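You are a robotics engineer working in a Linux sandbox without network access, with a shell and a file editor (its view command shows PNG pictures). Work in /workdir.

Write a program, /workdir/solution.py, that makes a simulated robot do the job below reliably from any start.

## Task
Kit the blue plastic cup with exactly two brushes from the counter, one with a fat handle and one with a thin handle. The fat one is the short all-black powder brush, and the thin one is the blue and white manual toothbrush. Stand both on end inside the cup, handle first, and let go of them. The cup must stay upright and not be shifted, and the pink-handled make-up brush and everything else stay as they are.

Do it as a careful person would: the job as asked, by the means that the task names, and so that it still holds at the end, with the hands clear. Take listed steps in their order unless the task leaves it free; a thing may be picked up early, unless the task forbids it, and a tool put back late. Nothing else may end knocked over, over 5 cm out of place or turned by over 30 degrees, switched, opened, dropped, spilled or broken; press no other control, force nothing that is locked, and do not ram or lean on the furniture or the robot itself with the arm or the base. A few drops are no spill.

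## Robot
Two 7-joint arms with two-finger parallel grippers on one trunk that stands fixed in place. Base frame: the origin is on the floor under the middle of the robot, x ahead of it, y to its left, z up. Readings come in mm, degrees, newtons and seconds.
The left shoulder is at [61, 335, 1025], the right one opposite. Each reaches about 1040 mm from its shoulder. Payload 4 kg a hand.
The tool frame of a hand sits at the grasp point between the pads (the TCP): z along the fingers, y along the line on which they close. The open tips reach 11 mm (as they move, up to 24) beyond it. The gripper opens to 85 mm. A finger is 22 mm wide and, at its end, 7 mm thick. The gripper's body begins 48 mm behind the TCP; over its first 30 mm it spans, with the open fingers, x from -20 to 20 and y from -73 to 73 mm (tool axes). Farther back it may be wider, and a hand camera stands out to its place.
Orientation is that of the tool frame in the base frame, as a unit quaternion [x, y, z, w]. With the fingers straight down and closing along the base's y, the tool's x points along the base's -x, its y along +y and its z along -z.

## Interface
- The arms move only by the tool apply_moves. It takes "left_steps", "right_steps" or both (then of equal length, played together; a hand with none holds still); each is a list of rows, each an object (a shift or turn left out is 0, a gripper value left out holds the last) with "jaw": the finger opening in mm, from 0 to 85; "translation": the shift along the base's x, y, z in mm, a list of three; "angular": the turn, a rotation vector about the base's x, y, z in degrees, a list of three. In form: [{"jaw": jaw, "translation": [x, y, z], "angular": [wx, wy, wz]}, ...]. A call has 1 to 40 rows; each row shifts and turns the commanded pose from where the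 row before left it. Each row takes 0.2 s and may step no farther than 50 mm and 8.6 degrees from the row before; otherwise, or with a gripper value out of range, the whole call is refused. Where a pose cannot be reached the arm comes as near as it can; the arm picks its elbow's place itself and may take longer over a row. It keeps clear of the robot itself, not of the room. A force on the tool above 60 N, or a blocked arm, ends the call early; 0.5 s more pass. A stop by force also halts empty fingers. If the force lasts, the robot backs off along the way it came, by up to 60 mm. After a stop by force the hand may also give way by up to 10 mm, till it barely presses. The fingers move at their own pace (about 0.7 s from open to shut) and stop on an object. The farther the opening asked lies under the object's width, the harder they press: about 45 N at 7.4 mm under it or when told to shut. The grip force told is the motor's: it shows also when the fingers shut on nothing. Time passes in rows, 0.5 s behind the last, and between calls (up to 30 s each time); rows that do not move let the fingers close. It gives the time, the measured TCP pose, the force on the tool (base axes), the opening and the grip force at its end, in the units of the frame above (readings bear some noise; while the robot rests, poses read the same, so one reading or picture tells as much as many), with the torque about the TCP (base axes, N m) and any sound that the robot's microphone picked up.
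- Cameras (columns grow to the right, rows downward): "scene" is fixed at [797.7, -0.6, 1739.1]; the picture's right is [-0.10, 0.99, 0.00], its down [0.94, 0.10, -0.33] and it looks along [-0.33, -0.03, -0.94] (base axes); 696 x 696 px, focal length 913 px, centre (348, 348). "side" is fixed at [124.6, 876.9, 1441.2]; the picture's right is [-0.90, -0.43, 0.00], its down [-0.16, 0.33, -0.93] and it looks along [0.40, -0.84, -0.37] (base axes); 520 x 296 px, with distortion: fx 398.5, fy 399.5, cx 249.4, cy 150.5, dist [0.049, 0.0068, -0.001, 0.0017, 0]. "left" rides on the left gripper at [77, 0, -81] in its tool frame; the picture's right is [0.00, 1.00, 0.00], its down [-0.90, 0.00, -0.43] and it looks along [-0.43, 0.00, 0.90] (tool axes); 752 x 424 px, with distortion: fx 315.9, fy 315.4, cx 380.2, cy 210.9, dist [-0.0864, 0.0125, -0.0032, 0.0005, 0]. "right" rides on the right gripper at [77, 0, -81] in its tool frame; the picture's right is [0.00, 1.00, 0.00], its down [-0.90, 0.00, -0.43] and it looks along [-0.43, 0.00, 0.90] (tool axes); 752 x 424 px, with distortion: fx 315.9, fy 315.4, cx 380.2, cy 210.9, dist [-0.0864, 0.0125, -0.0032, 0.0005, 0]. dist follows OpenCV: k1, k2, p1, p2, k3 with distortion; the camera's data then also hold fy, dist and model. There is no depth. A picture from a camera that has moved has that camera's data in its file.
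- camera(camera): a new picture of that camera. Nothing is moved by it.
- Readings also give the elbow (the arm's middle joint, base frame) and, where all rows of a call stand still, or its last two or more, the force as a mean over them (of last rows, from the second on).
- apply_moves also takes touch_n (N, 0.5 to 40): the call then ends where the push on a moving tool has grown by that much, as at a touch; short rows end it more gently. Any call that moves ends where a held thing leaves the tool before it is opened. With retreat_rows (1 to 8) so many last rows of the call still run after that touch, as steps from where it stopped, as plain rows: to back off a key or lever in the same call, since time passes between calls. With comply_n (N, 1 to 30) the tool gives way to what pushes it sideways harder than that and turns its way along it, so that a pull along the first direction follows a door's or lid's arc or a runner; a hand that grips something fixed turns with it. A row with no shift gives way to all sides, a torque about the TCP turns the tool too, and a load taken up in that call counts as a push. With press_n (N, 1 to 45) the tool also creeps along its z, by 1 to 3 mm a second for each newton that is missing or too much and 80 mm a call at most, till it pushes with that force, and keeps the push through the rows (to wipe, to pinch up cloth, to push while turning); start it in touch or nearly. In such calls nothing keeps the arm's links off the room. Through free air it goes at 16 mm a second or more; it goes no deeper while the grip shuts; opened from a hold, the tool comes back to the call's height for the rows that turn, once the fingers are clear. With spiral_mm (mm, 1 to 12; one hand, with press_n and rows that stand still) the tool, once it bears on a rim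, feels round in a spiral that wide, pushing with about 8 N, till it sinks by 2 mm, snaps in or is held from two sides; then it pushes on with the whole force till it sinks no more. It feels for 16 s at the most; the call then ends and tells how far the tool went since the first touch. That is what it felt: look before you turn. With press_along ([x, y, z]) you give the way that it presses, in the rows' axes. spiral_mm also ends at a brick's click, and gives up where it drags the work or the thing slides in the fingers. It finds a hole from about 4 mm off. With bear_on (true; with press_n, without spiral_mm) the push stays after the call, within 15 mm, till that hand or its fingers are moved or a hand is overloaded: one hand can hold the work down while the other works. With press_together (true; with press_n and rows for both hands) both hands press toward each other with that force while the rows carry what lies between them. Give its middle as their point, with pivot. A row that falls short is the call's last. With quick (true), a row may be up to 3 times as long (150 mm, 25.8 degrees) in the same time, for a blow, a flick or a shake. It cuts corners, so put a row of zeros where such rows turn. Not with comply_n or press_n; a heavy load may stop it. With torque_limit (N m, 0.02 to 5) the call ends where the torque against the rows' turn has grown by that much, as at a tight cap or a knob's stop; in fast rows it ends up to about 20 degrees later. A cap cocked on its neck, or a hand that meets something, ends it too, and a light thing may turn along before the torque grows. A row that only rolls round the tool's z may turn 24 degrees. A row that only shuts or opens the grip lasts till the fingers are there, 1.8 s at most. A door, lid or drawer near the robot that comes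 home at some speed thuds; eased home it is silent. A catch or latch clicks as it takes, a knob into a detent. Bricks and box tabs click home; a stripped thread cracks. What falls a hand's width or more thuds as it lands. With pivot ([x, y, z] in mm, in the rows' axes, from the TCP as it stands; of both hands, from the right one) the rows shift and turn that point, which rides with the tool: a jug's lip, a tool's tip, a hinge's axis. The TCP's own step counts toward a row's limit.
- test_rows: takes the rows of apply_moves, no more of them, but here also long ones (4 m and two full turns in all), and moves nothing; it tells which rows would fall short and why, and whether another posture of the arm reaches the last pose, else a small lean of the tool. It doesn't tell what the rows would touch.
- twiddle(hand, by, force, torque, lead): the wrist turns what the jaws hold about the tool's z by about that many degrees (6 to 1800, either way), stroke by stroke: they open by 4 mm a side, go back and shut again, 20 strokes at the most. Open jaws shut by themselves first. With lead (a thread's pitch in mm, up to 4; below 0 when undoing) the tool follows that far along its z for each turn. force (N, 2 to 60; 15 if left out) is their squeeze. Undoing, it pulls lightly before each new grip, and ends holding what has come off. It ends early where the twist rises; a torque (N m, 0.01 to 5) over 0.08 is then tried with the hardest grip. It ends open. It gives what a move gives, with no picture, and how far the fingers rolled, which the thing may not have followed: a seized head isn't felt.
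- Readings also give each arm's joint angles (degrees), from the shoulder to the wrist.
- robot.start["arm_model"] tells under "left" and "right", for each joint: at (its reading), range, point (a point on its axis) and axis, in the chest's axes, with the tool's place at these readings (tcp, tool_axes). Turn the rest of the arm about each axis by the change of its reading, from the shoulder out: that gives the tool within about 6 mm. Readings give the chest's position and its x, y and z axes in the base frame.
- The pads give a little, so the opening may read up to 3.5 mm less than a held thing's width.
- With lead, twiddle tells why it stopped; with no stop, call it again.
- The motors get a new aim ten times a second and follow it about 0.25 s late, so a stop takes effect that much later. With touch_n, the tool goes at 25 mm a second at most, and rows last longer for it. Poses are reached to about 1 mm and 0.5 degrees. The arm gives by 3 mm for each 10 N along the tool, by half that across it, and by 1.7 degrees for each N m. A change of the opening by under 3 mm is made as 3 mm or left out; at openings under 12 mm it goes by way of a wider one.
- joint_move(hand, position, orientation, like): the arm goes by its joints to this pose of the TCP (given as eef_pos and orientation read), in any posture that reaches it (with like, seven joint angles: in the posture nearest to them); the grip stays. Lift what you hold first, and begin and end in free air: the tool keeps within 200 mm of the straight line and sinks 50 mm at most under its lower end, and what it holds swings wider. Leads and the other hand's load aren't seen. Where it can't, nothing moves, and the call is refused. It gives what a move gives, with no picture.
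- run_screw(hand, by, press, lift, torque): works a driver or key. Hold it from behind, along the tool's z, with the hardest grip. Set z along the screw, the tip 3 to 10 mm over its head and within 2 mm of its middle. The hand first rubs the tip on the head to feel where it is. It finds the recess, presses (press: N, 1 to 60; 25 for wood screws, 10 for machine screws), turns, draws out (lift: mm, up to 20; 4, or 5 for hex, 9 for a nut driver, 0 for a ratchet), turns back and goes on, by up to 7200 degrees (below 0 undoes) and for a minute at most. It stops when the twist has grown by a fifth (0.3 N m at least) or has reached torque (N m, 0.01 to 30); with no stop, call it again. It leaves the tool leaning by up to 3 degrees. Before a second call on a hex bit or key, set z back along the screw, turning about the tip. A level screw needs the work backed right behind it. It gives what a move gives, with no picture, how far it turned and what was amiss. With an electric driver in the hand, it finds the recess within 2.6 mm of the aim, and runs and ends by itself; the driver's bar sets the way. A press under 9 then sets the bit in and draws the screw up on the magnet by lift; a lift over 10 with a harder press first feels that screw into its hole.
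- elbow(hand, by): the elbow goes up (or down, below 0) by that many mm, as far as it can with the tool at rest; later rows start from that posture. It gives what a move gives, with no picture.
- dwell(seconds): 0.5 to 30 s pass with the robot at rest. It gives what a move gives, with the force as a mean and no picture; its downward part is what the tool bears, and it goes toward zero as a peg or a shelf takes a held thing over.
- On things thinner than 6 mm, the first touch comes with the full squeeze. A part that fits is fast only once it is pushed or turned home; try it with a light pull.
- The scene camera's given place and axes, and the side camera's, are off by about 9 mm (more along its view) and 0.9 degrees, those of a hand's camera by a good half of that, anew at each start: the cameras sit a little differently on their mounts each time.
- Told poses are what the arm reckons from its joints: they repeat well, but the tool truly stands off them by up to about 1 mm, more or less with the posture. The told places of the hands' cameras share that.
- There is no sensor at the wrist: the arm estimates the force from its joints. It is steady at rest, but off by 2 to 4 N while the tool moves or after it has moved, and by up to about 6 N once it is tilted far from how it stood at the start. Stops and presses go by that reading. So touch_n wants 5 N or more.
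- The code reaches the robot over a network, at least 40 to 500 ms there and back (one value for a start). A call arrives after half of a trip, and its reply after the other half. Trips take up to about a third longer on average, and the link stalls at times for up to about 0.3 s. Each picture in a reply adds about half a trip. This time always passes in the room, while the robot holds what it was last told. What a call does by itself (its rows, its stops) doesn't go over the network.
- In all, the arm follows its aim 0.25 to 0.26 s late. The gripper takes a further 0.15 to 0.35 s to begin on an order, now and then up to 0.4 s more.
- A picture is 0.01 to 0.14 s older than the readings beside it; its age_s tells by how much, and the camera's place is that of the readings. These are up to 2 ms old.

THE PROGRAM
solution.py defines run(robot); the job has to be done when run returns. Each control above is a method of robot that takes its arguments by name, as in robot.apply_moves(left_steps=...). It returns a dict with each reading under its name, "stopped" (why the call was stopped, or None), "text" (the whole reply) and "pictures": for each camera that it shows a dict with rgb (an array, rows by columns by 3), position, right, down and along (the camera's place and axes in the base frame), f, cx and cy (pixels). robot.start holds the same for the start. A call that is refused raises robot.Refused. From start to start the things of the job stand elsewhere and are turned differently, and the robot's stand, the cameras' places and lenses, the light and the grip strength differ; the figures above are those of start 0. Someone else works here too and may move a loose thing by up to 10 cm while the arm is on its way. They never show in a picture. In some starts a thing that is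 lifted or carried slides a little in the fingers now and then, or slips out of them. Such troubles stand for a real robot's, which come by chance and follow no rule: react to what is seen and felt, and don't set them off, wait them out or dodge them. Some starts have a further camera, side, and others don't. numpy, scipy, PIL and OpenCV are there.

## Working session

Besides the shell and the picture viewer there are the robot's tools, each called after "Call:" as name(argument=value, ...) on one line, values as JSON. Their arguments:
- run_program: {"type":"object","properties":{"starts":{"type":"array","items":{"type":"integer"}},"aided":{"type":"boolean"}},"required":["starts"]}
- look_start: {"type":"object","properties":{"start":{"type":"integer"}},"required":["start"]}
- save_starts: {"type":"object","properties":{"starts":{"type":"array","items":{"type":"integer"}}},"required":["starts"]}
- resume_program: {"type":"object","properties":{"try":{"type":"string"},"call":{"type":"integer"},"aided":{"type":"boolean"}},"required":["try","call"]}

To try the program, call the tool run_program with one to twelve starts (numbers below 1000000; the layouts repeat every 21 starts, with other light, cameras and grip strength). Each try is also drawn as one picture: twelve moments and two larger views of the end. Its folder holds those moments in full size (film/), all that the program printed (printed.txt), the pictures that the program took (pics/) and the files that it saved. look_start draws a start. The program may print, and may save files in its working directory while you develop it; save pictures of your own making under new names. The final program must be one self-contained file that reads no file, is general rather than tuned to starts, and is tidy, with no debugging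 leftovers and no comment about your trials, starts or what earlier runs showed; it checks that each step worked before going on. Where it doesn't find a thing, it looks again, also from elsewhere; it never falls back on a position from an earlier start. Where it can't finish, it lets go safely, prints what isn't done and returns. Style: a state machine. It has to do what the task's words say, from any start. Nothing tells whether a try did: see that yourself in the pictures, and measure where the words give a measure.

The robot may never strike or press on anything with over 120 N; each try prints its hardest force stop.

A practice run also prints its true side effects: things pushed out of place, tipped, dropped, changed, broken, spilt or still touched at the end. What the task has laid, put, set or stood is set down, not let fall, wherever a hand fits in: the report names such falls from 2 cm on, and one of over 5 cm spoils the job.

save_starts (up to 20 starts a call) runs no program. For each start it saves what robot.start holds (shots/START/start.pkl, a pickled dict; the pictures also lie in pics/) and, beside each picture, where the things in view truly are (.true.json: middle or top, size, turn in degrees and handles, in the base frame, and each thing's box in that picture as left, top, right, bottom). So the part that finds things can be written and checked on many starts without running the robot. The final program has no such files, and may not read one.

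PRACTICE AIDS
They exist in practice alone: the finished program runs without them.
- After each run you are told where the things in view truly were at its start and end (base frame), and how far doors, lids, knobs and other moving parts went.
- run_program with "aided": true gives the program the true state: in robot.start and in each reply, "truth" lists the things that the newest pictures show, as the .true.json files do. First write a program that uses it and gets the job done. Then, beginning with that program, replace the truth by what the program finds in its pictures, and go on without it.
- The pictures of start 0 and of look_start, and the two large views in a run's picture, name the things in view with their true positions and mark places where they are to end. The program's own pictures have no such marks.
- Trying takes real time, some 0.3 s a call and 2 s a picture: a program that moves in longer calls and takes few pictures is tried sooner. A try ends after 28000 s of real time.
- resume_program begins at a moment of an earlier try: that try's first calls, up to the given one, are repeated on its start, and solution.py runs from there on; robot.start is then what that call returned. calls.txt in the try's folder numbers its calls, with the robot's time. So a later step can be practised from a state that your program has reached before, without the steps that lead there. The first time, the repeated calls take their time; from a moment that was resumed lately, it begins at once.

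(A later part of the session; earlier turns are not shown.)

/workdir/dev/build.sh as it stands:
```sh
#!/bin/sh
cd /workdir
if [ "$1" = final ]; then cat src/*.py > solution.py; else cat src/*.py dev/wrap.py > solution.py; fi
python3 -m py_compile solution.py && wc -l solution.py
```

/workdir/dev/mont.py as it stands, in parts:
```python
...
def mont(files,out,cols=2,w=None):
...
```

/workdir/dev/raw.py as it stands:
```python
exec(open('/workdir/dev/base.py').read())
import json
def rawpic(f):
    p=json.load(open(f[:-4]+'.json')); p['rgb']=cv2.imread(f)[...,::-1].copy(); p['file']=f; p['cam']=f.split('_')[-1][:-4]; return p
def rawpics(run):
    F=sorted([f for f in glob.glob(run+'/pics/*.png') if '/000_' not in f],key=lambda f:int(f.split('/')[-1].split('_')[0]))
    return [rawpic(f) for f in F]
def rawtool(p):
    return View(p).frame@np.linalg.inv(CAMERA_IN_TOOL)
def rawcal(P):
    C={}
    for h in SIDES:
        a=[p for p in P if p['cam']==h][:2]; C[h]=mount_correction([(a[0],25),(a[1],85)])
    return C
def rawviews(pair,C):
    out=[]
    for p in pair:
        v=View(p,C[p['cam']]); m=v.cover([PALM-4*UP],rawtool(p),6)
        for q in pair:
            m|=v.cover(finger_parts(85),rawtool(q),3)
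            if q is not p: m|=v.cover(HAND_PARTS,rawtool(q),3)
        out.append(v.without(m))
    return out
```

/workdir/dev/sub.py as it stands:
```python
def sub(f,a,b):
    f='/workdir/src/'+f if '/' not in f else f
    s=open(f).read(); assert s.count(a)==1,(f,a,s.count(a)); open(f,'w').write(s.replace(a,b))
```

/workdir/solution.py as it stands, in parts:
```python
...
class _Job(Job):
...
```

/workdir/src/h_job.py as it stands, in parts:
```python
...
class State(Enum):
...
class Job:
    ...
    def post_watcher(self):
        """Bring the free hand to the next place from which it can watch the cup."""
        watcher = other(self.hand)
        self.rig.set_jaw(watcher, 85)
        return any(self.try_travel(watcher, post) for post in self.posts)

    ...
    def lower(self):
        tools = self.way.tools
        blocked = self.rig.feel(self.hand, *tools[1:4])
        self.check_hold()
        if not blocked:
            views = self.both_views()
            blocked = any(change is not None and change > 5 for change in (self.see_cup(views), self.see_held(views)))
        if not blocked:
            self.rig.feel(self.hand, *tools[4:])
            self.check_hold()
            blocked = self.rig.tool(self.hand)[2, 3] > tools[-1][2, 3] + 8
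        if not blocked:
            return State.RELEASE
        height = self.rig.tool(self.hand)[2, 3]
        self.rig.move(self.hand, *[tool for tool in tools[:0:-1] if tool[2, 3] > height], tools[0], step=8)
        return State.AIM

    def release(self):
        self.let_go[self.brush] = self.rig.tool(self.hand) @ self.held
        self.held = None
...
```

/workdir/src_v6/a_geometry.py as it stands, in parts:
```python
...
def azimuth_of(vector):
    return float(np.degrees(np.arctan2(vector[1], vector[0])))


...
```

Call:
run_program(starts=[436,443,435,313,304,433], aided=true)

```text
start 436: the program ran to its end; ended at 207 s after 104 calls; force stops 0; side effects: none; picture: runs/029_start436/film.png
truly, at the start (base frame, mm): toothbrush middle [747.0, 93.0, 866.0], turned -11.0 degrees; beaker top [861.0, -135.0, 864.0], turned -93.0 degrees; powder brush middle [714.0, -120.0, 872.0], turned -91.0 degrees; makeup brush middle [725.0, -28.0, 876.0], turned 0.0 degrees
truly, at the end (base frame, mm): toothbrush middle [853.0, -151.0, 942.0], turned -65.0 degrees; beaker top [861.0, -135.0, 864.0], turned -93.0 degrees; powder brush middle [873.0, -136.0, 927.0], turned 102.0 degrees; yellow sponge middle [950.0, -480.0, 873.0]; rinsing jug middle [1047.0, -629.0, 925.0], turned -145.0 degrees; lid middle [1050.0, -470.0, 908.0], turned -90.0 degrees; clay mask jar middle [1050.0, -470.0, 885.0], turned -90.0 degrees
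truly, parts that move: top vanity drawer slides from 0 (shut) to 575 (open) mm: 0 at the start, 0 to 0 on the way, 0 at the end; second vanity drawer slides from 0 (shut) to 575 (open) mm: 0 at the start, 0 to 0 on the way, 0 at the end; dryer switch slides from 0 (shut) to 16 (open) mm: -0 at the start, -0 to -0 on the way, -0 at the end; toothbrush button slides from 0 (shut) to 2 (open) mm: -0 at the start, -0 to -0 on the way, -0 at the end
The powder brush stands in the cup.
The toothbrush stands in the cup.

start 443: the program ran to its end; ended at 251 s after 104 calls; force stops 0; side effects: none; picture: runs/029_start443/film.png
truly, at the start (base frame, mm): toothbrush middle [747.0, 93.0, 866.0], turned -11.0 degrees; beaker top [758.0, 250.0, 864.0], turned 151.0 degrees; powder brush middle [714.0, -120.0, 872.0], turned -91.0 degrees; plastic cup middle [758.0, 250.0, 910.0], turned 151.0 degrees
truly, at the end (base frame, mm): toothbrush middle [775.0, 268.0, 941.0], turned -22.0 degrees; beaker top [758.0, 250.0, 864.0], turned 151.0 degrees; powder brush middle [766.0, 243.0, 926.0], turned 63.0 degrees; yellow sponge middle [950.0, -479.0, 873.0]; plastic cup middle [758.0, 250.0, 910.0], turned 151.0 degrees; rinsing jug middle [1047.0, -629.0, 925.0], turned -145.0 degrees; lid middle [1050.0, -470.0, 908.0], turned -90.0 degrees; clay mask jar middle [1050.0, -470.0, 885.0], turned -90.0 degrees
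truly, parts that move: top vanity drawer slides from 0 (shut) to 575 (open) mm: 0 at the start, 0 to 0 on the way, 0 at the end; second vanity drawer slides from 0 (shut) to 575 (open) mm: 0 at the start, 0 to 0 on the way, 0 at the end; dryer switch slides from 0 (shut) to 16 (open) mm: -0 at the start, -0 to -0 on the way, -0 at the end
The powder brush stands in the cup.
The toothbrush stands in the cup.

start 435: the program ran to its end; ended at 276 s after 138 calls; force stops 0; side effects: none; picture: runs/029_start435/film.png
truly, at the start (base frame, mm): toothbrush middle [697.0, 93.0, 866.0], turned -11.0 degrees; beaker top [610.0, 45.0, 864.0], turned 69.0 degrees; powder brush middle [664.0, -120.0, 872.0], turned -91.0 degrees; plastic cup middle [610.0, 45.0, 910.0], turned 69.0 degrees; makeup brush middle [675.0, -28.0, 876.0], turned 0.0 degrees
truly, at the end (base frame, mm): toothbrush middle [596.0, 25.0, 940.0], turned 131.0 degrees; beaker top [610.0, 45.0, 864.0], turned 69.0 degrees; powder brush middle [618.0, 48.0, 926.0], turned 118.0 degrees; yellow sponge middle [900.0, -480.0, 873.0]; rinsing jug middle [997.0, -629.0, 925.0], turned -145.0 degrees; lid middle [1000.0, -470.0, 908.0], turned -90.0 degrees; clay mask jar middle [1000.0, -470.0, 885.0], turned -90.0 degrees; hairbrush middle [916.0, -250.0, 880.0], turned -82.0 degrees
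truly, parts that move: top vanity drawer slides from 0 (shut) to 575 (open) mm: 0 at the start, 0 to 0 on the way, 0 at the end; second vanity drawer slides from 0 (shut) to 575 (open) mm: 0 at the start, 0 to 0 on the way, 0 at the end; dryer switch slides from 0 (shut) to 16 (open) mm: -0 at the start, -0 to -0 on the way, -0 at the end
Setback in TAKE: stopped in row 6 (left hand): the held thing left the tool; the commanded pose is now the measured one
The powder brush stands in the cup.
The toothbrush stands in the cup.

start 313: the program ran to its end; ended at 446 s after 237 calls; force stops 0; side effects: none; picture: runs/029_start313/film.png
truly, at the start (base frame, mm): toothbrush middle [747.0, 93.0, 866.0], turned -11.0 degrees; beaker top [852.0, -211.0, 864.0], turned 2.0 degrees; powder brush middle [714.0, -120.0, 872.0], turned -91.0 degrees
truly, at the end (base frame, mm): toothbrush middle [830.0, -202.0, 939.0], turned 39.0 degrees; beaker top [852.0, -211.0, 864.0], turned 2.0 degrees; powder brush middle [861.0, -204.0, 926.0], turned 109.0 degrees; yellow sponge middle [950.0, -479.0, 873.0]; rinsing jug middle [1047.0, -629.0, 925.0], turned -145.0 degrees; lid middle [1050.0, -470.0, 908.0], turned -90.0 degrees; plastic cup middle [852.0, -211.0, 910.0], turned 2.0 degrees; clay mask jar middle [1050.0, -470.0, 885.0], turned -90.0 degrees
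truly, parts that move: top vanity drawer slides from 0 (shut) to 575 (open) mm: 0 at the start, 0 to 0 on the way, 0 at the end; second vanity drawer slides from 0 (shut) to 575 (open) mm: 0 at the start, 0 to 0 on the way, 0 at the end; toothbrush button slides from 0 (shut) to 2 (open) mm: -0 at the start, -0 to -0 on the way, -0 at the end; dryer switch slides from 0 (shut) to 16 (open) mm: -0 at the start, -0 to -0 on the way, -0 at the end; third vanity drawer slides from 0 (shut) to 575 (open) mm: 0 at the start, 0 to 0 on the way, 0 at the end
Setback in TAKE: stopped in row 6 (left hand): the held thing left the tool; the commanded pose is now the measured one
Setback in TAKE: stopped in row 6 (left hand): the held thing left the tool; the commanded pose is now the measured one
Setback in TAKE: stopped in row 6 (left hand): the held thing left the tool; the commanded pose is now the measured one
Setback in CARRY: stopped in row 8 (left hand): the held thing left the tool; the commanded pose is now the measured one
Setback in TAKE: stopped in row 5 (left hand): the held thing left the tool; the commanded pose is now the measured one
The powder brush stands in the cup.
The toothbrush stands in the cup.

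start 304: the program ran to its end; ended at 437 s after 236 calls; force stops 0; side effects: none; picture: runs/029_start304/film.png
truly, at the start (base frame, mm): toothbrush middle [697.0, 93.0, 866.0], turned -11.0 degrees; beaker top [812.0, -114.0, 864.0], turned -177.0 degrees; powder brush middle [664.0, -120.0, 872.0], turned -91.0 degrees; makeup brush middle [675.0, -28.0, 876.0], turned 0.0 degrees
truly, at the end (base frame, mm): toothbrush middle [802.0, -135.0, 942.0], turned 93.0 degrees; beaker top [812.0, -114.0, 864.0], turned -177.0 degrees; powder brush middle [823.0, -114.0, 926.0], turned 81.0 degrees; yellow sponge middle [900.0, -480.0, 873.0]; rinsing jug middle [997.0, -629.0, 925.0], turned -145.0 degrees; lid middle [1000.0, -470.0, 908.0], turned -90.0 degrees; clay mask jar middle [1000.0, -470.0, 885.0], turned -90.0 degrees; hairbrush middle [916.0, -250.0, 880.0], turned -82.0 degrees
truly, parts that move: top vanity drawer slides from 0 (shut) to 575 (open) mm: 0 at the start, 0 to 0 on the way, 0 at the end; second vanity drawer slides from 0 (shut) to 575 (open) mm: 0 at the start, 0 to 0 on the way, 0 at the end; dryer switch slides from 0 (shut) to 16 (open) mm: -0 at the start, -0 to -0 on the way, -0 at the end; toothbrush button slides from 0 (shut) to 2 (open) mm: -0 at the start, -0 to -0 on the way, -0 at the end
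Setback in CARRY: stopped in row 10 (left hand): the held thing left the tool; the commanded pose is now the measured one
Setback in CARRY: stopped in row 15 (left hand): the held thing left the tool; the commanded pose is now the measured one
Setback in TAKE: stopped in row 5 (left hand): the held thing left the tool; the commanded pose is now the measured one
Setback in TAKE: stopped in row 6 (left hand): the held thing left the tool; the commanded pose is now the measured one
Setback in TAKE: stopped in row 5 (left hand): the held thing left the tool; the commanded pose is now the measured one
The powder brush stands in the cup.
The toothbrush stands in the cup.

start 433: the program ran to its end; ended at 224 s after 104 calls; force stops 0; side effects: none; picture: runs/029_start433/film.png
truly, at the start (base frame, mm): toothbrush middle [697.0, 93.0, 866.0], turned -11.0 degrees; beaker top [774.0, -205.0, 864.0], turned -81.0 degrees; powder brush middle [664.0, -120.0, 872.0], turned -91.0 degrees; plastic cup middle [774.0, -205.0, 910.0], turned -81.0 degrees; makeup brush middle [675.0, -28.0, 876.0], turned 0.0 degrees
truly, at the end (base frame, mm): toothbrush middle [792.0, -187.0, 941.0], turned -42.0 degrees; beaker top [774.0, -205.0, 864.0], turned -81.0 degrees; powder brush middle [779.0, -208.0, 925.0], turned 113.0 degrees; yellow sponge middle [900.0, -480.0, 873.0]; rinsing jug middle [997.0, -629.0, 925.0], turned -145.0 degrees; lid middle [1000.0, -470.0, 908.0], turned -90.0 degrees; clay mask jar middle [1000.0, -470.0, 885.0], turned -90.0 degrees; plastic cup middle [774.0, -205.0, 910.0], turned -81.0 degrees; hairbrush middle [916.0, -250.0, 880.0], turned -82.0 degrees
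truly, parts that move: top vanity drawer slides from 0 (shut) to 575 (open) mm: 0 at the start, 0 to 0 on the way, 0 at the end; dryer switch slides from 0 (shut) to 16 (open) mm: -0 at the start, -0 to -0 on the way, -0 at the end; toothbrush button slides from 0 (shut) to 2 (open) mm: -0 at the start, -0 to -0 on the way, -0 at the end
The powder brush stands in the cup.
The toothbrush stands in the cup.
```

View /workdir/runs/024_start304/pics/263_right.png

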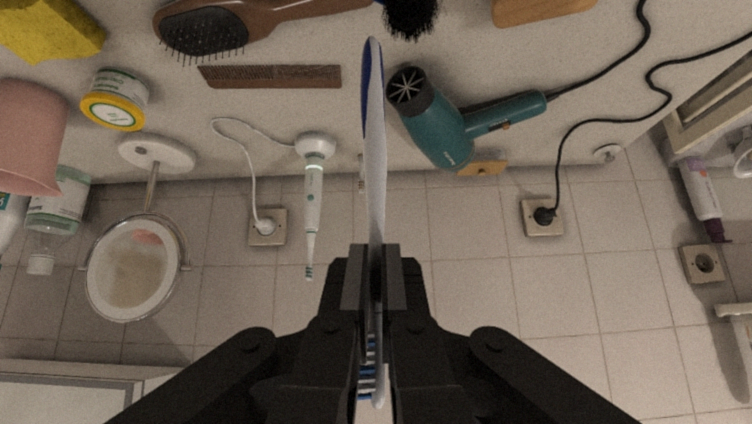

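```bash
cd /workdir; for r in runs/029_*; do echo "== $r: $(grep -E '^[A-Z_]+ ' $r/dev.txt | awk '{printf "%s ", substr($1,1,3)}')"; grep -E "False|None" $r/dev.txt | grep -v "^SURVEY None" | cut -c1-160; done; sed -n '/^CARRY powder/,/^SURVEY powder/p' runs/029_start435/dev.txt | cut -c1-230 | head -50
```

```text
== runs/029_start304: SUR PLA APP TAK CAR AIM AIM LOW REL VER SUR PLA APP PLA APP TAK CAR REC SUR PLA APP TAK CAR REC SUR PLA APP TAK REC SUR PLA APP TAK REC SUR PLA APP TAK REC SUR PLA APP TAK CAR AIM LOW REL VER SUR FIN 
     ('right', False, 87, 40, 0) room 34.0
     ('left', False, 128, 48, 0) room 78.3
     ('left', False, 128, 48, 0) room 40.7
     ('left', False, 128, 48, 0) room 61.7
     cup None [ 813.  -112.9  859.5] share 0.00 n 0 
     ('left', False, 128, 48, 0) room 78.3
     ('left', False, 128, 48, 0) room 84.7
     ('left', False, 128, 48, 0) room 87.1
     ('left', False, 128, 48, 0) room 89.5
== runs/029_start313: SUR PLA APP TAK CAR AIM CAR AIM LOW REL VER SUR PLA APP TAK REC SUR PLA APP TAK REC SUR PLA APP TAK REC SUR PLA APP TAK CAR REC SUR PLA APP TAK REC SUR PLA APP TAK CAR AIM AIM LOW REL VER SUR FIN 
     ('right', False, 87, 40, 0) room 22.7
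     ('left', False, 128, 48, 0) room 99.6
     cup None [ 853.  -212.6  859.1] share 0.00 n 0 
     ('left', False, 128, 48, 0) room 110.0
     cup None [ 852.7 -211.7  859.9] share 0.08 n 13 
     ('left', False, 128, 48, 0) room 92.9
     cup None [ 852.3 -211.7  859.9] share 0.00 n 0 
     ('left', False, 128, 48, 0) room 89.5
     cup None [ 852.3 -211.8  859.9] share 0.10 n 15 
     ('left', False, 128, 48, 0) room 57.3
     cup None [ 852.3 -211.6  859.9] share 0.00 n 0 
     ('left', False, 128, 48, 0) room 134.7
     cup None [ 852.2 -211.9  859.9] share 0.00 n 0 
== runs/029_start433: SUR PLA APP TAK CAR AIM LOW REL VER SUR PLA APP TAK CAR AIM AIM LOW REL VER SUR FIN 
     ('right', False, 87, 40, 0) room 33.8
     ('left', False, 128, 48, 0) room 72.5
     cup None [ 773.6 -205.8  859.7] share 0.00 n 0 
== runs/029_start435: SUR PLA APP TAK CAR AIM AIM LOW AIM LOW REL VER SUR PLA APP TAK REC SUR PLA APP TAK CAR AIM LOW REL VER SUR FIN 
     ('right', False, 87, 40, 0) room 39.1
     ('left', False, 128, 48, 0) room 62.3
     ('left', False, 128, 48, 0) room 68.2
== runs/029_start436: SUR PLA APP TAK CAR AIM AIM LOW REL VER SUR PLA APP TAK CAR AIM LOW REL VER SUR FIN 
     ('right', False, 87, 40, 0) room 34.3
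     ('left', False, 128, 48, 0) room 91.5
     cup None [ 862.5 -135.4  859.7] share 0.00 n 0 
== runs/029_start443: SUR PLA APP TAK CAR AIM LOW REL VER SUR PLA APP TAK CAR AIM AIM LOW REL VER SUR FIN 
     ('left', False, 87, 40, 0) room 35.1
     cup None [758.5 250.3 860.9] share 0.00 n 0 
     ('left', False, 128, 76, 5) room 9.6
     cup None [758.7 249.4 860.3] share 1.00 n 6 
CARRY powder brush t=52.2 pic#9
     way 4.4 az 52 [-11.2  -1.1   7.4  13.4   0.8  17.3] q [-11.2, 43.6, -72.5, 83.9, 51.3, 42.8, 166.6]
AIM powder brush t=64.5 pic#9
     cup 2.3 [608.7  43.8 859.8] share 0.61 n 85 err [-1.3 -1.2 -0.2]
     held 11.6 [ 0.2  0.2 -0.2 -0.1  0.3  0.4 -0.2 -0.1] 0.51 n55 s28 / [-0.1 10.5  0.1  0.9 -1.2  0.4  1.2 -0.2] 0.79 n96 s76 err [-1.8 -1.5  5.1] tilt 6.3 true 3
     way 5.8 az 52 [-13.4  -2.2   9.3  17.6   1.5   9.8] q [-6.3, 44.9, -70.4, 78.8, 51.5, 46.6, 167.0]
AIM powder brush t=67.2 pic#11
     cup 0.2 [608.9  44.  860. ] share 0.60 n 81 err [-1.1 -1.  -0. ]
     held 0.3 [ 0.1  0.3 -0.2 -0.4  0.   0.1  0.2 -0. ] 0.73 n88 s65 / [ 0.1 -2.2 -0.1 -4.6 -1.1  0.2  0.4  0.9] 0.78 n93 s72 err [-1.4 -0.6  4.9] tilt 8.3 true 5
     way 5.8 az 52 [-13.4  -2.2   9.3  17.6   1.5   9.8] q [-6.3, 44.8, -70.5, 78.7, 51.5, 46.7, 167.1]
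LOWER powder brush t=69.5 pic#13
     cup 1.2 [608.3  42.9 859.9] share 0.71 n 143 err [-1.7 -2.1 -0.1]
     held 6.0 [ 0.1 -0.1 -0.1  0.  -0.3 -0.   0.3 -0. ] 0.71 n62 s44 / [ 0.1 -3.5 -0.1 -0.8 -1.  -0.   1.   0.6] 0.80 n70 s56 err [-0.1  1.2  3.9] tilt 10.0 true 10
     gap 18.0 tcp [ 616.2   57.4 1063. ] F [-2.9, 0.0, -0.8] off [  9.2  16.5 106.1]
AIM powder brush t=76.8 pic#15
     cup 0.8 [608.6  43.6 860.1] share 0.64 n 87 err [-1.4 -1.4  0.1]
     held 3.0 [ 0.3  0.1 -0.2  0.   0.2  0.2 -0.2 -0.1] 0.56 n68 s38 / [-0.   3.5  0.1 -5.6 -1.5  0.1  1.1 -1.1] 0.78 n113 s88 err [-1.  -0.4  1.8] tilt 8.2 true 7
     way 4.7 az 52 [-13.4  -2.2   9.3  17.6   1.5   9.8] q [-7.0, 44.3, -70.9, 78.9, 50.5, 46.4, 167.5]
LOWER powder brush t=79.1 pic#17
     cup 0.7 [608.3  43.  860.1] share 0.69 n 133 err [-1.7 -2.   0.1]
     held 3.6 [ 0.1 -0.2 -0.1  0.5 -0.3 -0.2  0.1  0. ] 0.76 n84 s64 / [-0.  -1.9  0.1  3.5 -0.3 -0.2  1.2 -1.1] 0.88 n93 s82 err [-0.   2.1  3. ] tilt 11.8 true 13
     gap 18.0 tcp [606.1  39.3 964.3] F [-1.9, 1.4, 1.4] off [ 0.2 -0.2  0.5]
RELEASE powder brush t=86.0 pic#19
VERIFY powder brush t=90.8 pic#19
     cup 2.5 [609.9  44.9 859.9] share 0.69 n 182 err [-0.1 -0.1 -0.1]
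     standing powder brush True [ -3.5 -10.1  15.2  14.5   0.6  -0.4] 0.62 n75 s46 / [ -5.1 -12.8  15.3  14.5   1.1  -4.9] 0.58 n69 s40 err [ 2.3  0.5 -0.6] tilt 17.9 true 19
SURVEY powder brush t=104.5 pic#22
```

```bash
cd /workdir; sed -n 30,85p runs/028_start435/calls.txt | awk '{printf "%s %s %s | ", $1,$2,substr($4,1,4)}'; echo; python3 - <<'E'
exec(open('/workdir/dev/raw.py').read())
P=rawpics('runs/028_start435'); F=[]
for p in P:
    n=int(p['file'].split('/')[-1].split('_')[0])
    if 40<=n<=95: t=rawtool(p); print(n,p['cam'],t[:3,3].round(),round(azimuth_of(t[:3,2])),round(-np.degrees(np.arcsin(t[2,2]))),end=' ; '); F.append(p['file'])
mont(F[:12],'dev/o_t41.png',3,520)
E
```

```text
30 52.9 appl | 31 53.7 test | 32 61.5 appl | 33 61.7 test | 34 65.2 appl | 35 65.3 came | 36 65.5 came | 37 66.9 test | 38 68.0 appl | 39 68.1 came | 40 68.3 came | 41 69.4 test | 42 70.4 appl | 43 73.5 appl | 44 73.7 came | 45 73.9 came | 46 77.6 appl | 47 77.7 came | 48 77.9 came | 49 79.0 test | 50 80.0 appl | 51 83.1 appl | 52 83.2 came | 53 83.4 came | 54 86.9 appl | 55 87.1 came | 56 87.3 came | 57 88.3 test | 58 89.3 appl | 59 92.4 appl | 60 92.5 came | 61 92.8 came | 62 96.3 appl | 63 96.4 came | 64 96.6 came | 65 97.6 test | 66 98.6 appl | 67 101.7 appl | 68 101.8 came | 69 102.1 came | 70 105.7 appl | 71 105.8 came | 72 106.0 came | 73 107.3 test | 74 108.3 appl | 75 111.5 appl | 76 111.6 came | 77 111.9 came | 78 115.4 appl | 79 116.7 appl | 80 118.9 appl | 81 120.3 appl | 82 121.9 appl | 83 122.1 came | 84 122.3 came | 85 122.5 test | 
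44 left [ 504.  184. 1102.] -52 18 ; 45 right [ 607.   41. 1062.] 51 49 ; 49 left [ 504.  184. 1102.] -52 18 ; 50 right [ 612.   50. 1058.] 52 51 ; 55 left [ 504.  184. 1102.] -52 18 ; 56 right [609.  46. 998.] 51 58 ; 58 left [ 504.  184. 1102.] -52 18 ; 59 right [ 614.   50. 1060.] 52 52 ; 64 left [ 504.  184. 1102.] -52 18 ; 65 right [613.  47. 998.] 52 58 ; 68 left [ 504.  184. 1102.] -52 18 ; 69 right [ 614.   52. 1060.] 52 51 ; 74 left [ 504.  184. 1102.] -52 18 ; 75 right [608.  44. 997.] 52 54 ; 77 left [ 504.  184. 1102.] -52 18 ; 78 right [ 611.   48. 1058.] 52 47 ; 83 left [ 504.  184. 1102.] -52 18 ; 84 right [ 607.   43. 1000.] 52 52 ; 87 left [ 504.  184. 1102.] -52 18 ; 88 right [ 610.   47. 1060.] 52 46 ; 93 left [ 504.  184. 1102.] -52 18 ; 94 right [607.  42. 999.] 51 52 ; 
```

View /workdir/dev/o_t41.png

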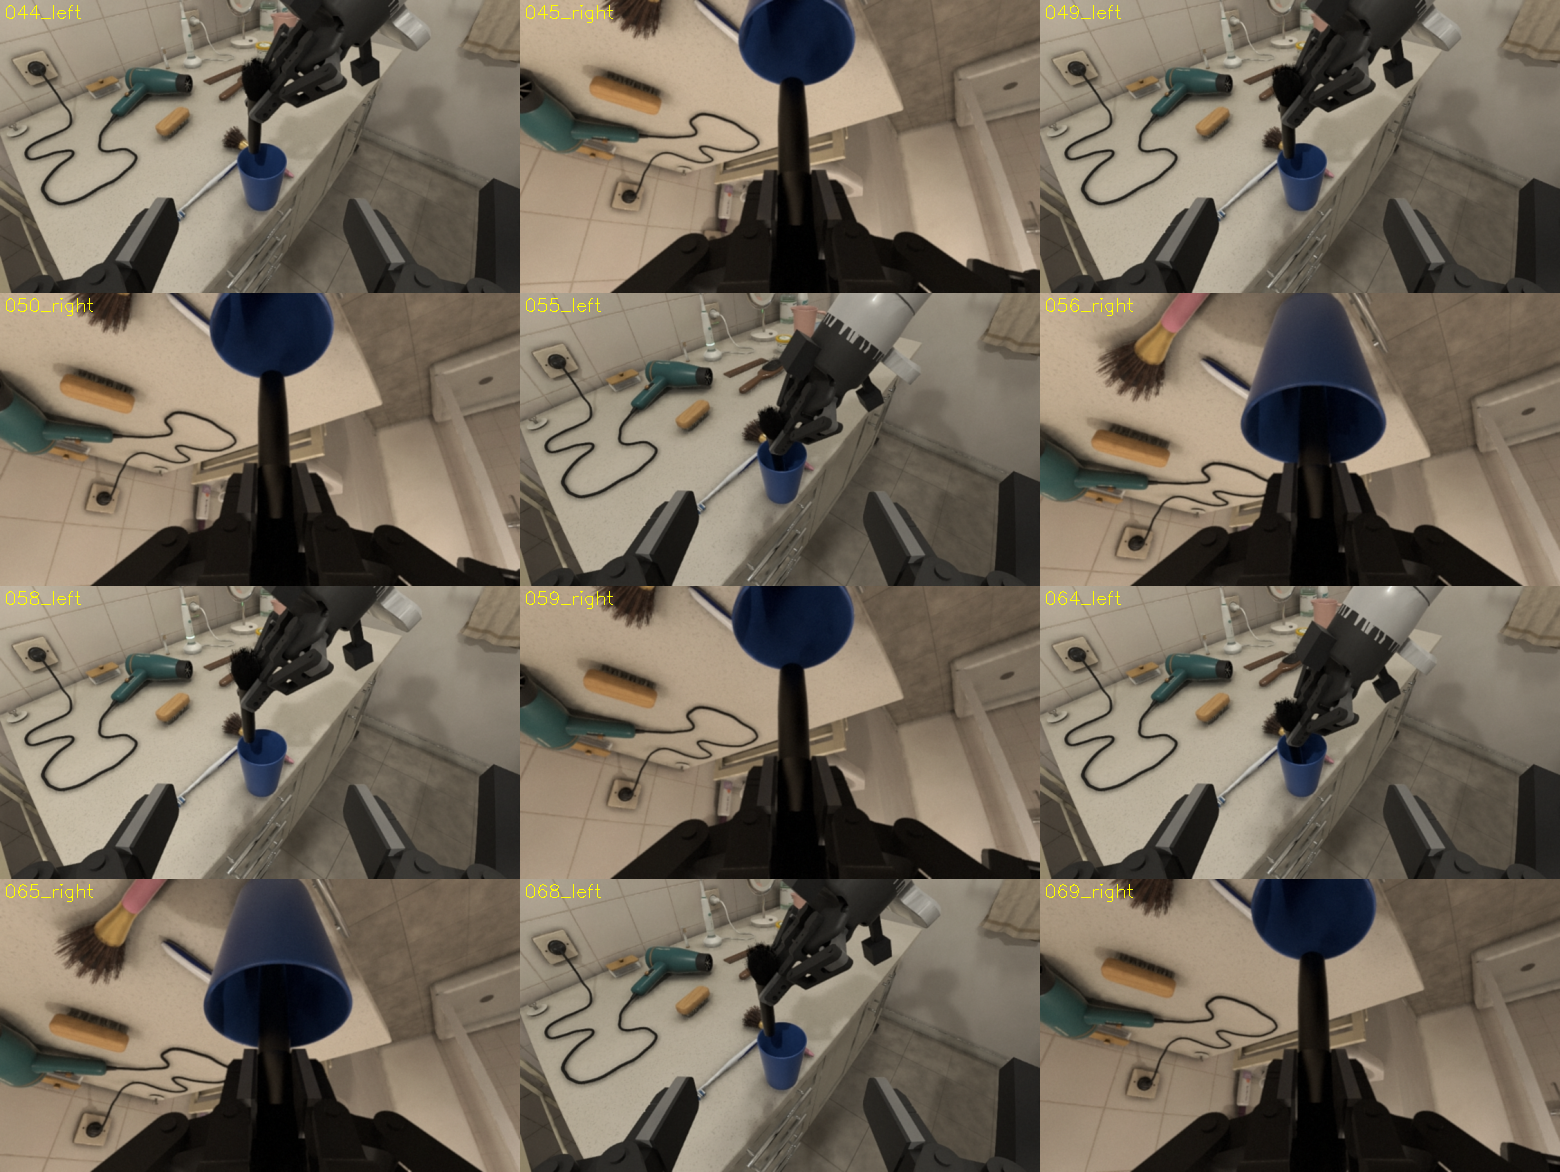

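```bash
cd /workdir; python3 - <<'E'
exec(open('dev/sub.py').read())
sub('h_job.py',"""tools[0], step=8)
        return State.AIM
""","""tools[0], step=8)
        if self.visits[State.LOWER, self.brush] > 1:
            self.post_watcher()
        return State.AIM
""")
E
sh dev/build.sh; cat >> solution.py <<'E'

_see_held = _Job.see_held
def _forced(s, v):
    r = _see_held(s, v)
    return 6.0 if s.now == 'LOWER' and s.visits[State.LOWER, s.brush] <= 5 else r
_Job.see_held = _forced
E
```

```text
1608 solution.py
```

Call:
run_program(starts=[435,422,439,427], aided=true)

```text
start 435: the program ran to its end; ended at 587 s after 318 calls; force stops 0; side effects: none; picture: runs/030_start435/film.png
truly, at the start (base frame, mm): toothbrush middle [697.0, 93.0, 866.0], turned -11.0 degrees; beaker top [610.0, 45.0, 864.0], turned 69.0 degrees; powder brush middle [664.0, -120.0, 872.0], turned -91.0 degrees; plastic cup middle [610.0, 45.0, 910.0], turned 69.0 degrees; makeup brush middle [675.0, -28.0, 876.0], turned 0.0 degrees
truly, at the end (base frame, mm): toothbrush middle [611.0, 21.0, 940.0], turned -149.0 degrees; beaker top [610.0, 45.0, 864.0], turned 69.0 degrees; powder brush middle [620.0, 50.0, 926.0], turned 135.0 degrees; yellow sponge middle [900.0, -480.0, 873.0]; rinsing jug middle [997.0, -629.0, 925.0], turned -145.0 degrees; lid middle [1000.0, -470.0, 908.0], turned -90.0 degrees; clay mask jar middle [1000.0, -470.0, 885.0], turned -90.0 degrees; hairbrush middle [916.0, -250.0, 880.0], turned -82.0 degrees
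truly, parts that move: top vanity drawer slides from 0 (shut) to 575 (open) mm: 0 at the start, 0 to 0 on the way, 0 at the end; dryer switch slides from 0 (shut) to 16 (open) mm: -0 at the start, -0 to -0 on the way, -0 at the end
Setback in TAKE: stopped in row 6 (left hand): the held thing left the tool; the commanded pose is now the measured one
Setback in TAKE: stopped in row 6 (left hand): the held thing left the tool; the commanded pose is now the measured one
Setback in TAKE: stopped in row 6 (left hand): the held thing left the tool; the commanded pose is now the measured one
Setback in TAKE: stopped in row 5 (left hand): the held thing left the tool; the commanded pose is now the measured one
The powder brush stands in the cup.
The toothbrush stands in the cup.

start 422: the program ran to its end; ended at 508 s after 252 calls; force stops 0; side effects: none; picture: runs/030_start422/film.png
truly, at the start (base frame, mm): toothbrush middle [747.0, 93.0, 866.0], turned -11.0 degrees; beaker top [758.0, 250.0, 864.0], turned 151.0 degrees; powder brush middle [714.0, -120.0, 872.0], turned -91.0 degrees; plastic cup middle [758.0, 250.0, 910.0], turned 151.0 degrees; makeup brush middle [725.0, -28.0, 876.0], turned 0.0 degrees
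truly, at the end (base frame, mm): toothbrush middle [757.0, 228.0, 942.0], turned 102.0 degrees; beaker top [758.0, 250.0, 864.0], turned 151.0 degrees; powder brush middle [764.0, 251.0, 925.0], turned 55.0 degrees; yellow sponge middle [950.0, -480.0, 873.0]; plastic cup middle [758.0, 250.0, 910.0], turned 151.0 degrees; rinsing jug middle [1047.0, -629.0, 925.0], turned -145.0 degrees; lid middle [1050.0, -470.0, 908.0], turned -90.0 degrees; clay mask jar middle [1050.0, -470.0, 885.0], turned -90.0 degrees
truly, parts that move: top vanity drawer slides from 0 (shut) to 575 (open) mm: 0 at the start, 0 to 0 on the way, 0 at the end; dryer switch slides from 0 (shut) to 16 (open) mm: -0 at the start, -0 to -0 on the way, -0 at the end; second vanity drawer slides from 0 (shut) to 575 (open) mm: 0 at the start, 0 to 0 on the way, 0 at the end
The powder brush stands in the cup.
The toothbrush stands in the cup.

start 439: the program ran to its end; ended at 378 s after 210 calls; force stops 0; side effects: none; picture: runs/030_start439/film.png
truly, at the start (base frame, mm): toothbrush middle [747.0, 93.0, 866.0], turned -11.0 degrees; beaker top [852.0, -211.0, 864.0], turned 2.0 degrees; powder brush middle [714.0, -120.0, 872.0], turned -91.0 degrees
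truly, at the end (base frame, mm): toothbrush middle [844.0, -227.0, 942.0], turned -73.0 degrees; beaker top [852.0, -211.0, 864.0], turned 2.0 degrees; powder brush middle [864.0, -214.0, 927.0], turned 74.0 degrees; yellow sponge middle [950.0, -480.0, 873.0]; rinsing jug middle [1047.0, -629.0, 925.0], turned -145.0 degrees; lid middle [1050.0, -470.0, 908.0], turned -90.0 degrees; plastic cup middle [852.0, -211.0, 910.0], turned 2.0 degrees; clay mask jar middle [1050.0, -470.0, 885.0], turned -90.0 degrees
truly, parts that move: top vanity drawer slides from 0 (shut) to 575 (open) mm: 0 at the start, 0 to 0 on the way, 0 at the end; second vanity drawer slides from 0 (shut) to 575 (open) mm: 0 at the start, 0 to 0 on the way, 0 at the end; dryer switch slides from 0 (shut) to 16 (open) mm: -0 at the start, -0 to -0 on the way, -0 at the end; toothbrush button slides from 0 (shut) to 2 (open) mm: -0 at the start, -0 to -0 on the way, -0 at the end
The powder brush stands in the cup.
The toothbrush stands in the cup.

start 427: the program ran to its end; ended at 390 s after 201 calls; force stops 0; side effects: none; picture: runs/030_start427/film.png
truly, at the start (base frame, mm): toothbrush middle [697.0, 143.0, 866.0], turned -11.0 degrees; beaker top [779.0, 145.0, 864.0], turned 146.0 degrees; powder brush middle [664.0, -70.0, 872.0], turned -91.0 degrees; makeup brush middle [675.0, 22.0, 876.0], turned 0.0 degrees
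truly, at the end (base frame, mm): toothbrush middle [787.0, 127.0, 941.0], turned -47.0 degrees; beaker top [780.0, 145.0, 864.0], turned 146.0 degrees; powder brush middle [786.0, 145.0, 925.0], turned 48.0 degrees; yellow sponge middle [900.0, -430.0, 873.0]; rinsing jug middle [997.0, -579.0, 925.0], turned -145.0 degrees; lid middle [1000.0, -420.0, 908.0], turned -90.0 degrees; clay mask jar middle [1000.0, -420.0, 885.0], turned -90.0 degrees
truly, parts that move: top vanity drawer slides from 0 (shut) to 575 (open) mm: 0 at the start, 0 to 0 on the way, 0 at the end; dryer switch slides from 0 (shut) to 16 (open) mm: -0 at the start, -0 to -0 on the way, -0 at the end
The powder brush stands in the cup.
The toothbrush stands in the cup.
```

```bash
cd /workdir; for r in runs/030_*; do echo "== $r: $(grep -E '^[A-Z_]+ ' $r/dev.txt | awk '{printf "%s ", substr($1,1,3)}')"; grep -cE "held None" $r/dev.txt; done; cp -r src src_v7; sh dev/build.sh final; cp solution.py dev/final_v3.py; md5sum solution.py; tail -4 solution.py; grep -nc "open(\|truth\|pickle" solution.py; awk 'length>120' solution.py; sed -n '/^def overlaps/,/^def lies_at/p' solution.py
```

```text
== runs/030_start422: SUR PLA APP TAK CAR AIM LOW AIM LOW AIM LOW AIM LOW AIM LOW AIM LOW REL VER SUR PLA APP TAK SUR PLA APP TAK CAR LAY SUR PLA APP TAK CAR AIM AIM LOW AIM LOW AIM LOW AIM LOW AIM LOW AIM LOW REL VER SUR FIN 
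0
== runs/030_start427: SUR PLA APP TAK CAR AIM LOW AIM LOW AIM LOW AIM LOW AIM LOW AIM LOW REL VER SUR PLA APP TAK CAR AIM LOW AIM LOW AIM LOW AIM LOW AIM LOW AIM LOW REL VER SUR FIN 
0
== runs/030_start435: SUR PLA APP TAK CAR AIM AIM LOW AIM LOW AIM LOW AIM AIM AIM LOW AIM LOW AIM LOW REL VER SUR PLA APP PLA APP TAK REC SUR PLA APP TAK REC SUR PLA APP TAK REC SUR PLA APP TAK REC SUR PLA APP TAK CAR AIM AIM LOW AIM LOW AIM LOW AIM LOW AIM LOW AIM LOW REL VER SUR FIN 
0
== runs/030_start439: SUR PLA APP TAK CAR AIM LOW AIM LOW AIM LOW AIM LOW AIM LOW AIM LOW REL VER SUR PLA APP TAK CAR AIM LOW AIM LOW AIM LOW AIM LOW AIM LOW AIM AIM LOW AIM LOW REL VER SUR FIN 
0
1533 solution.py
2c6924c9d21a73466a184db1528827e3  solution.py


def run(robot):
    Job(robot).run()
0
def overlaps(view, brush, frames):
    """How much of the lying brush, in each of these poses, falls on its own colour rather than on bare counter."""
    spots = view.project(spread(frames, brush.core))
    levels, clear = view.sample(view.maps[brush.lying_map], spots), view.sample(view.clear, spots) > 0.99
    usual = max(np.percentile(levels[clear], 60) if clear.any() else 0, brush.levels[0])
    return np.sum((np.clip(levels / usual, 0, 1) - 0.5) * clear, 1)


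def fit_lying_in(view, brush, counter, middle, azimuth):
    """Fit a lying brush to one view: across by its outline, along by its area, then finely by its outline."""
    def place(values):
        return brush.lying(values[:2], *values[2:])

    sightings, sigma = brush_sightings([view], brush, lying=True), (10, 10, 5, 0.5, 15)
    guesses = [(*middle, azimuth, counter, roll) for roll in brush.rolls]
    rough = best_fit(sightings, place, guesses, sigma, (8, 6, 4, 3)).values
    guesses = []
    for roll in brush.rolls:
        start = np.append(rough[:4], roll)
        shifts = np.outer(sorted(range(-40, 41), key=abs), heading(rough[2]))
        best = shifts[overlaps(view, brush, shifted(place(start), shifts)).argmax()]
        guesses.append(start + (*best, 0, 0))
    return best_fit(sightings, place, guesses, sigma, (4, 3, 3))


def fit_lying(views, brush, counter, middle, azimuth):
    """Fit a lying brush to each view by itself, as the cameras disagree a little, and pool the evidence."""
    fits = [fit_lying_in(view, brush, counter, middle, azimuth) for view in views]
    count, score = sum(fit.count for fit in fits), sum(fit.score for fit in fits)
    return best_of(fits)._replace(share=score / max(count, 1), count=count, score=score)


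def find_lying(views, brush, counter, known=None):
    """The pose of the brush where it lies on the counter, or None. In a known pose its outline is proof enough."""
    fits = []
    for middle, azimuth in lying_hints(views, brush, counter):
        fit = best_of(fit_lying(views, brush, counter, middle, azimuth + flip) for flip in (0, 180))
        coloured = np.all(colour_levels(views, brush, fit.frame) > brush.levels)
        unmoved = known is not None and brush.travel(known, fit.frame) < 6
        if fit.share > 0.58 and fit.count > 35 and (coloured or unmoved):
            fits.append(fit)
    return best_of(fits).frame if fits else None


def lies_at(view, brush, lying):
```

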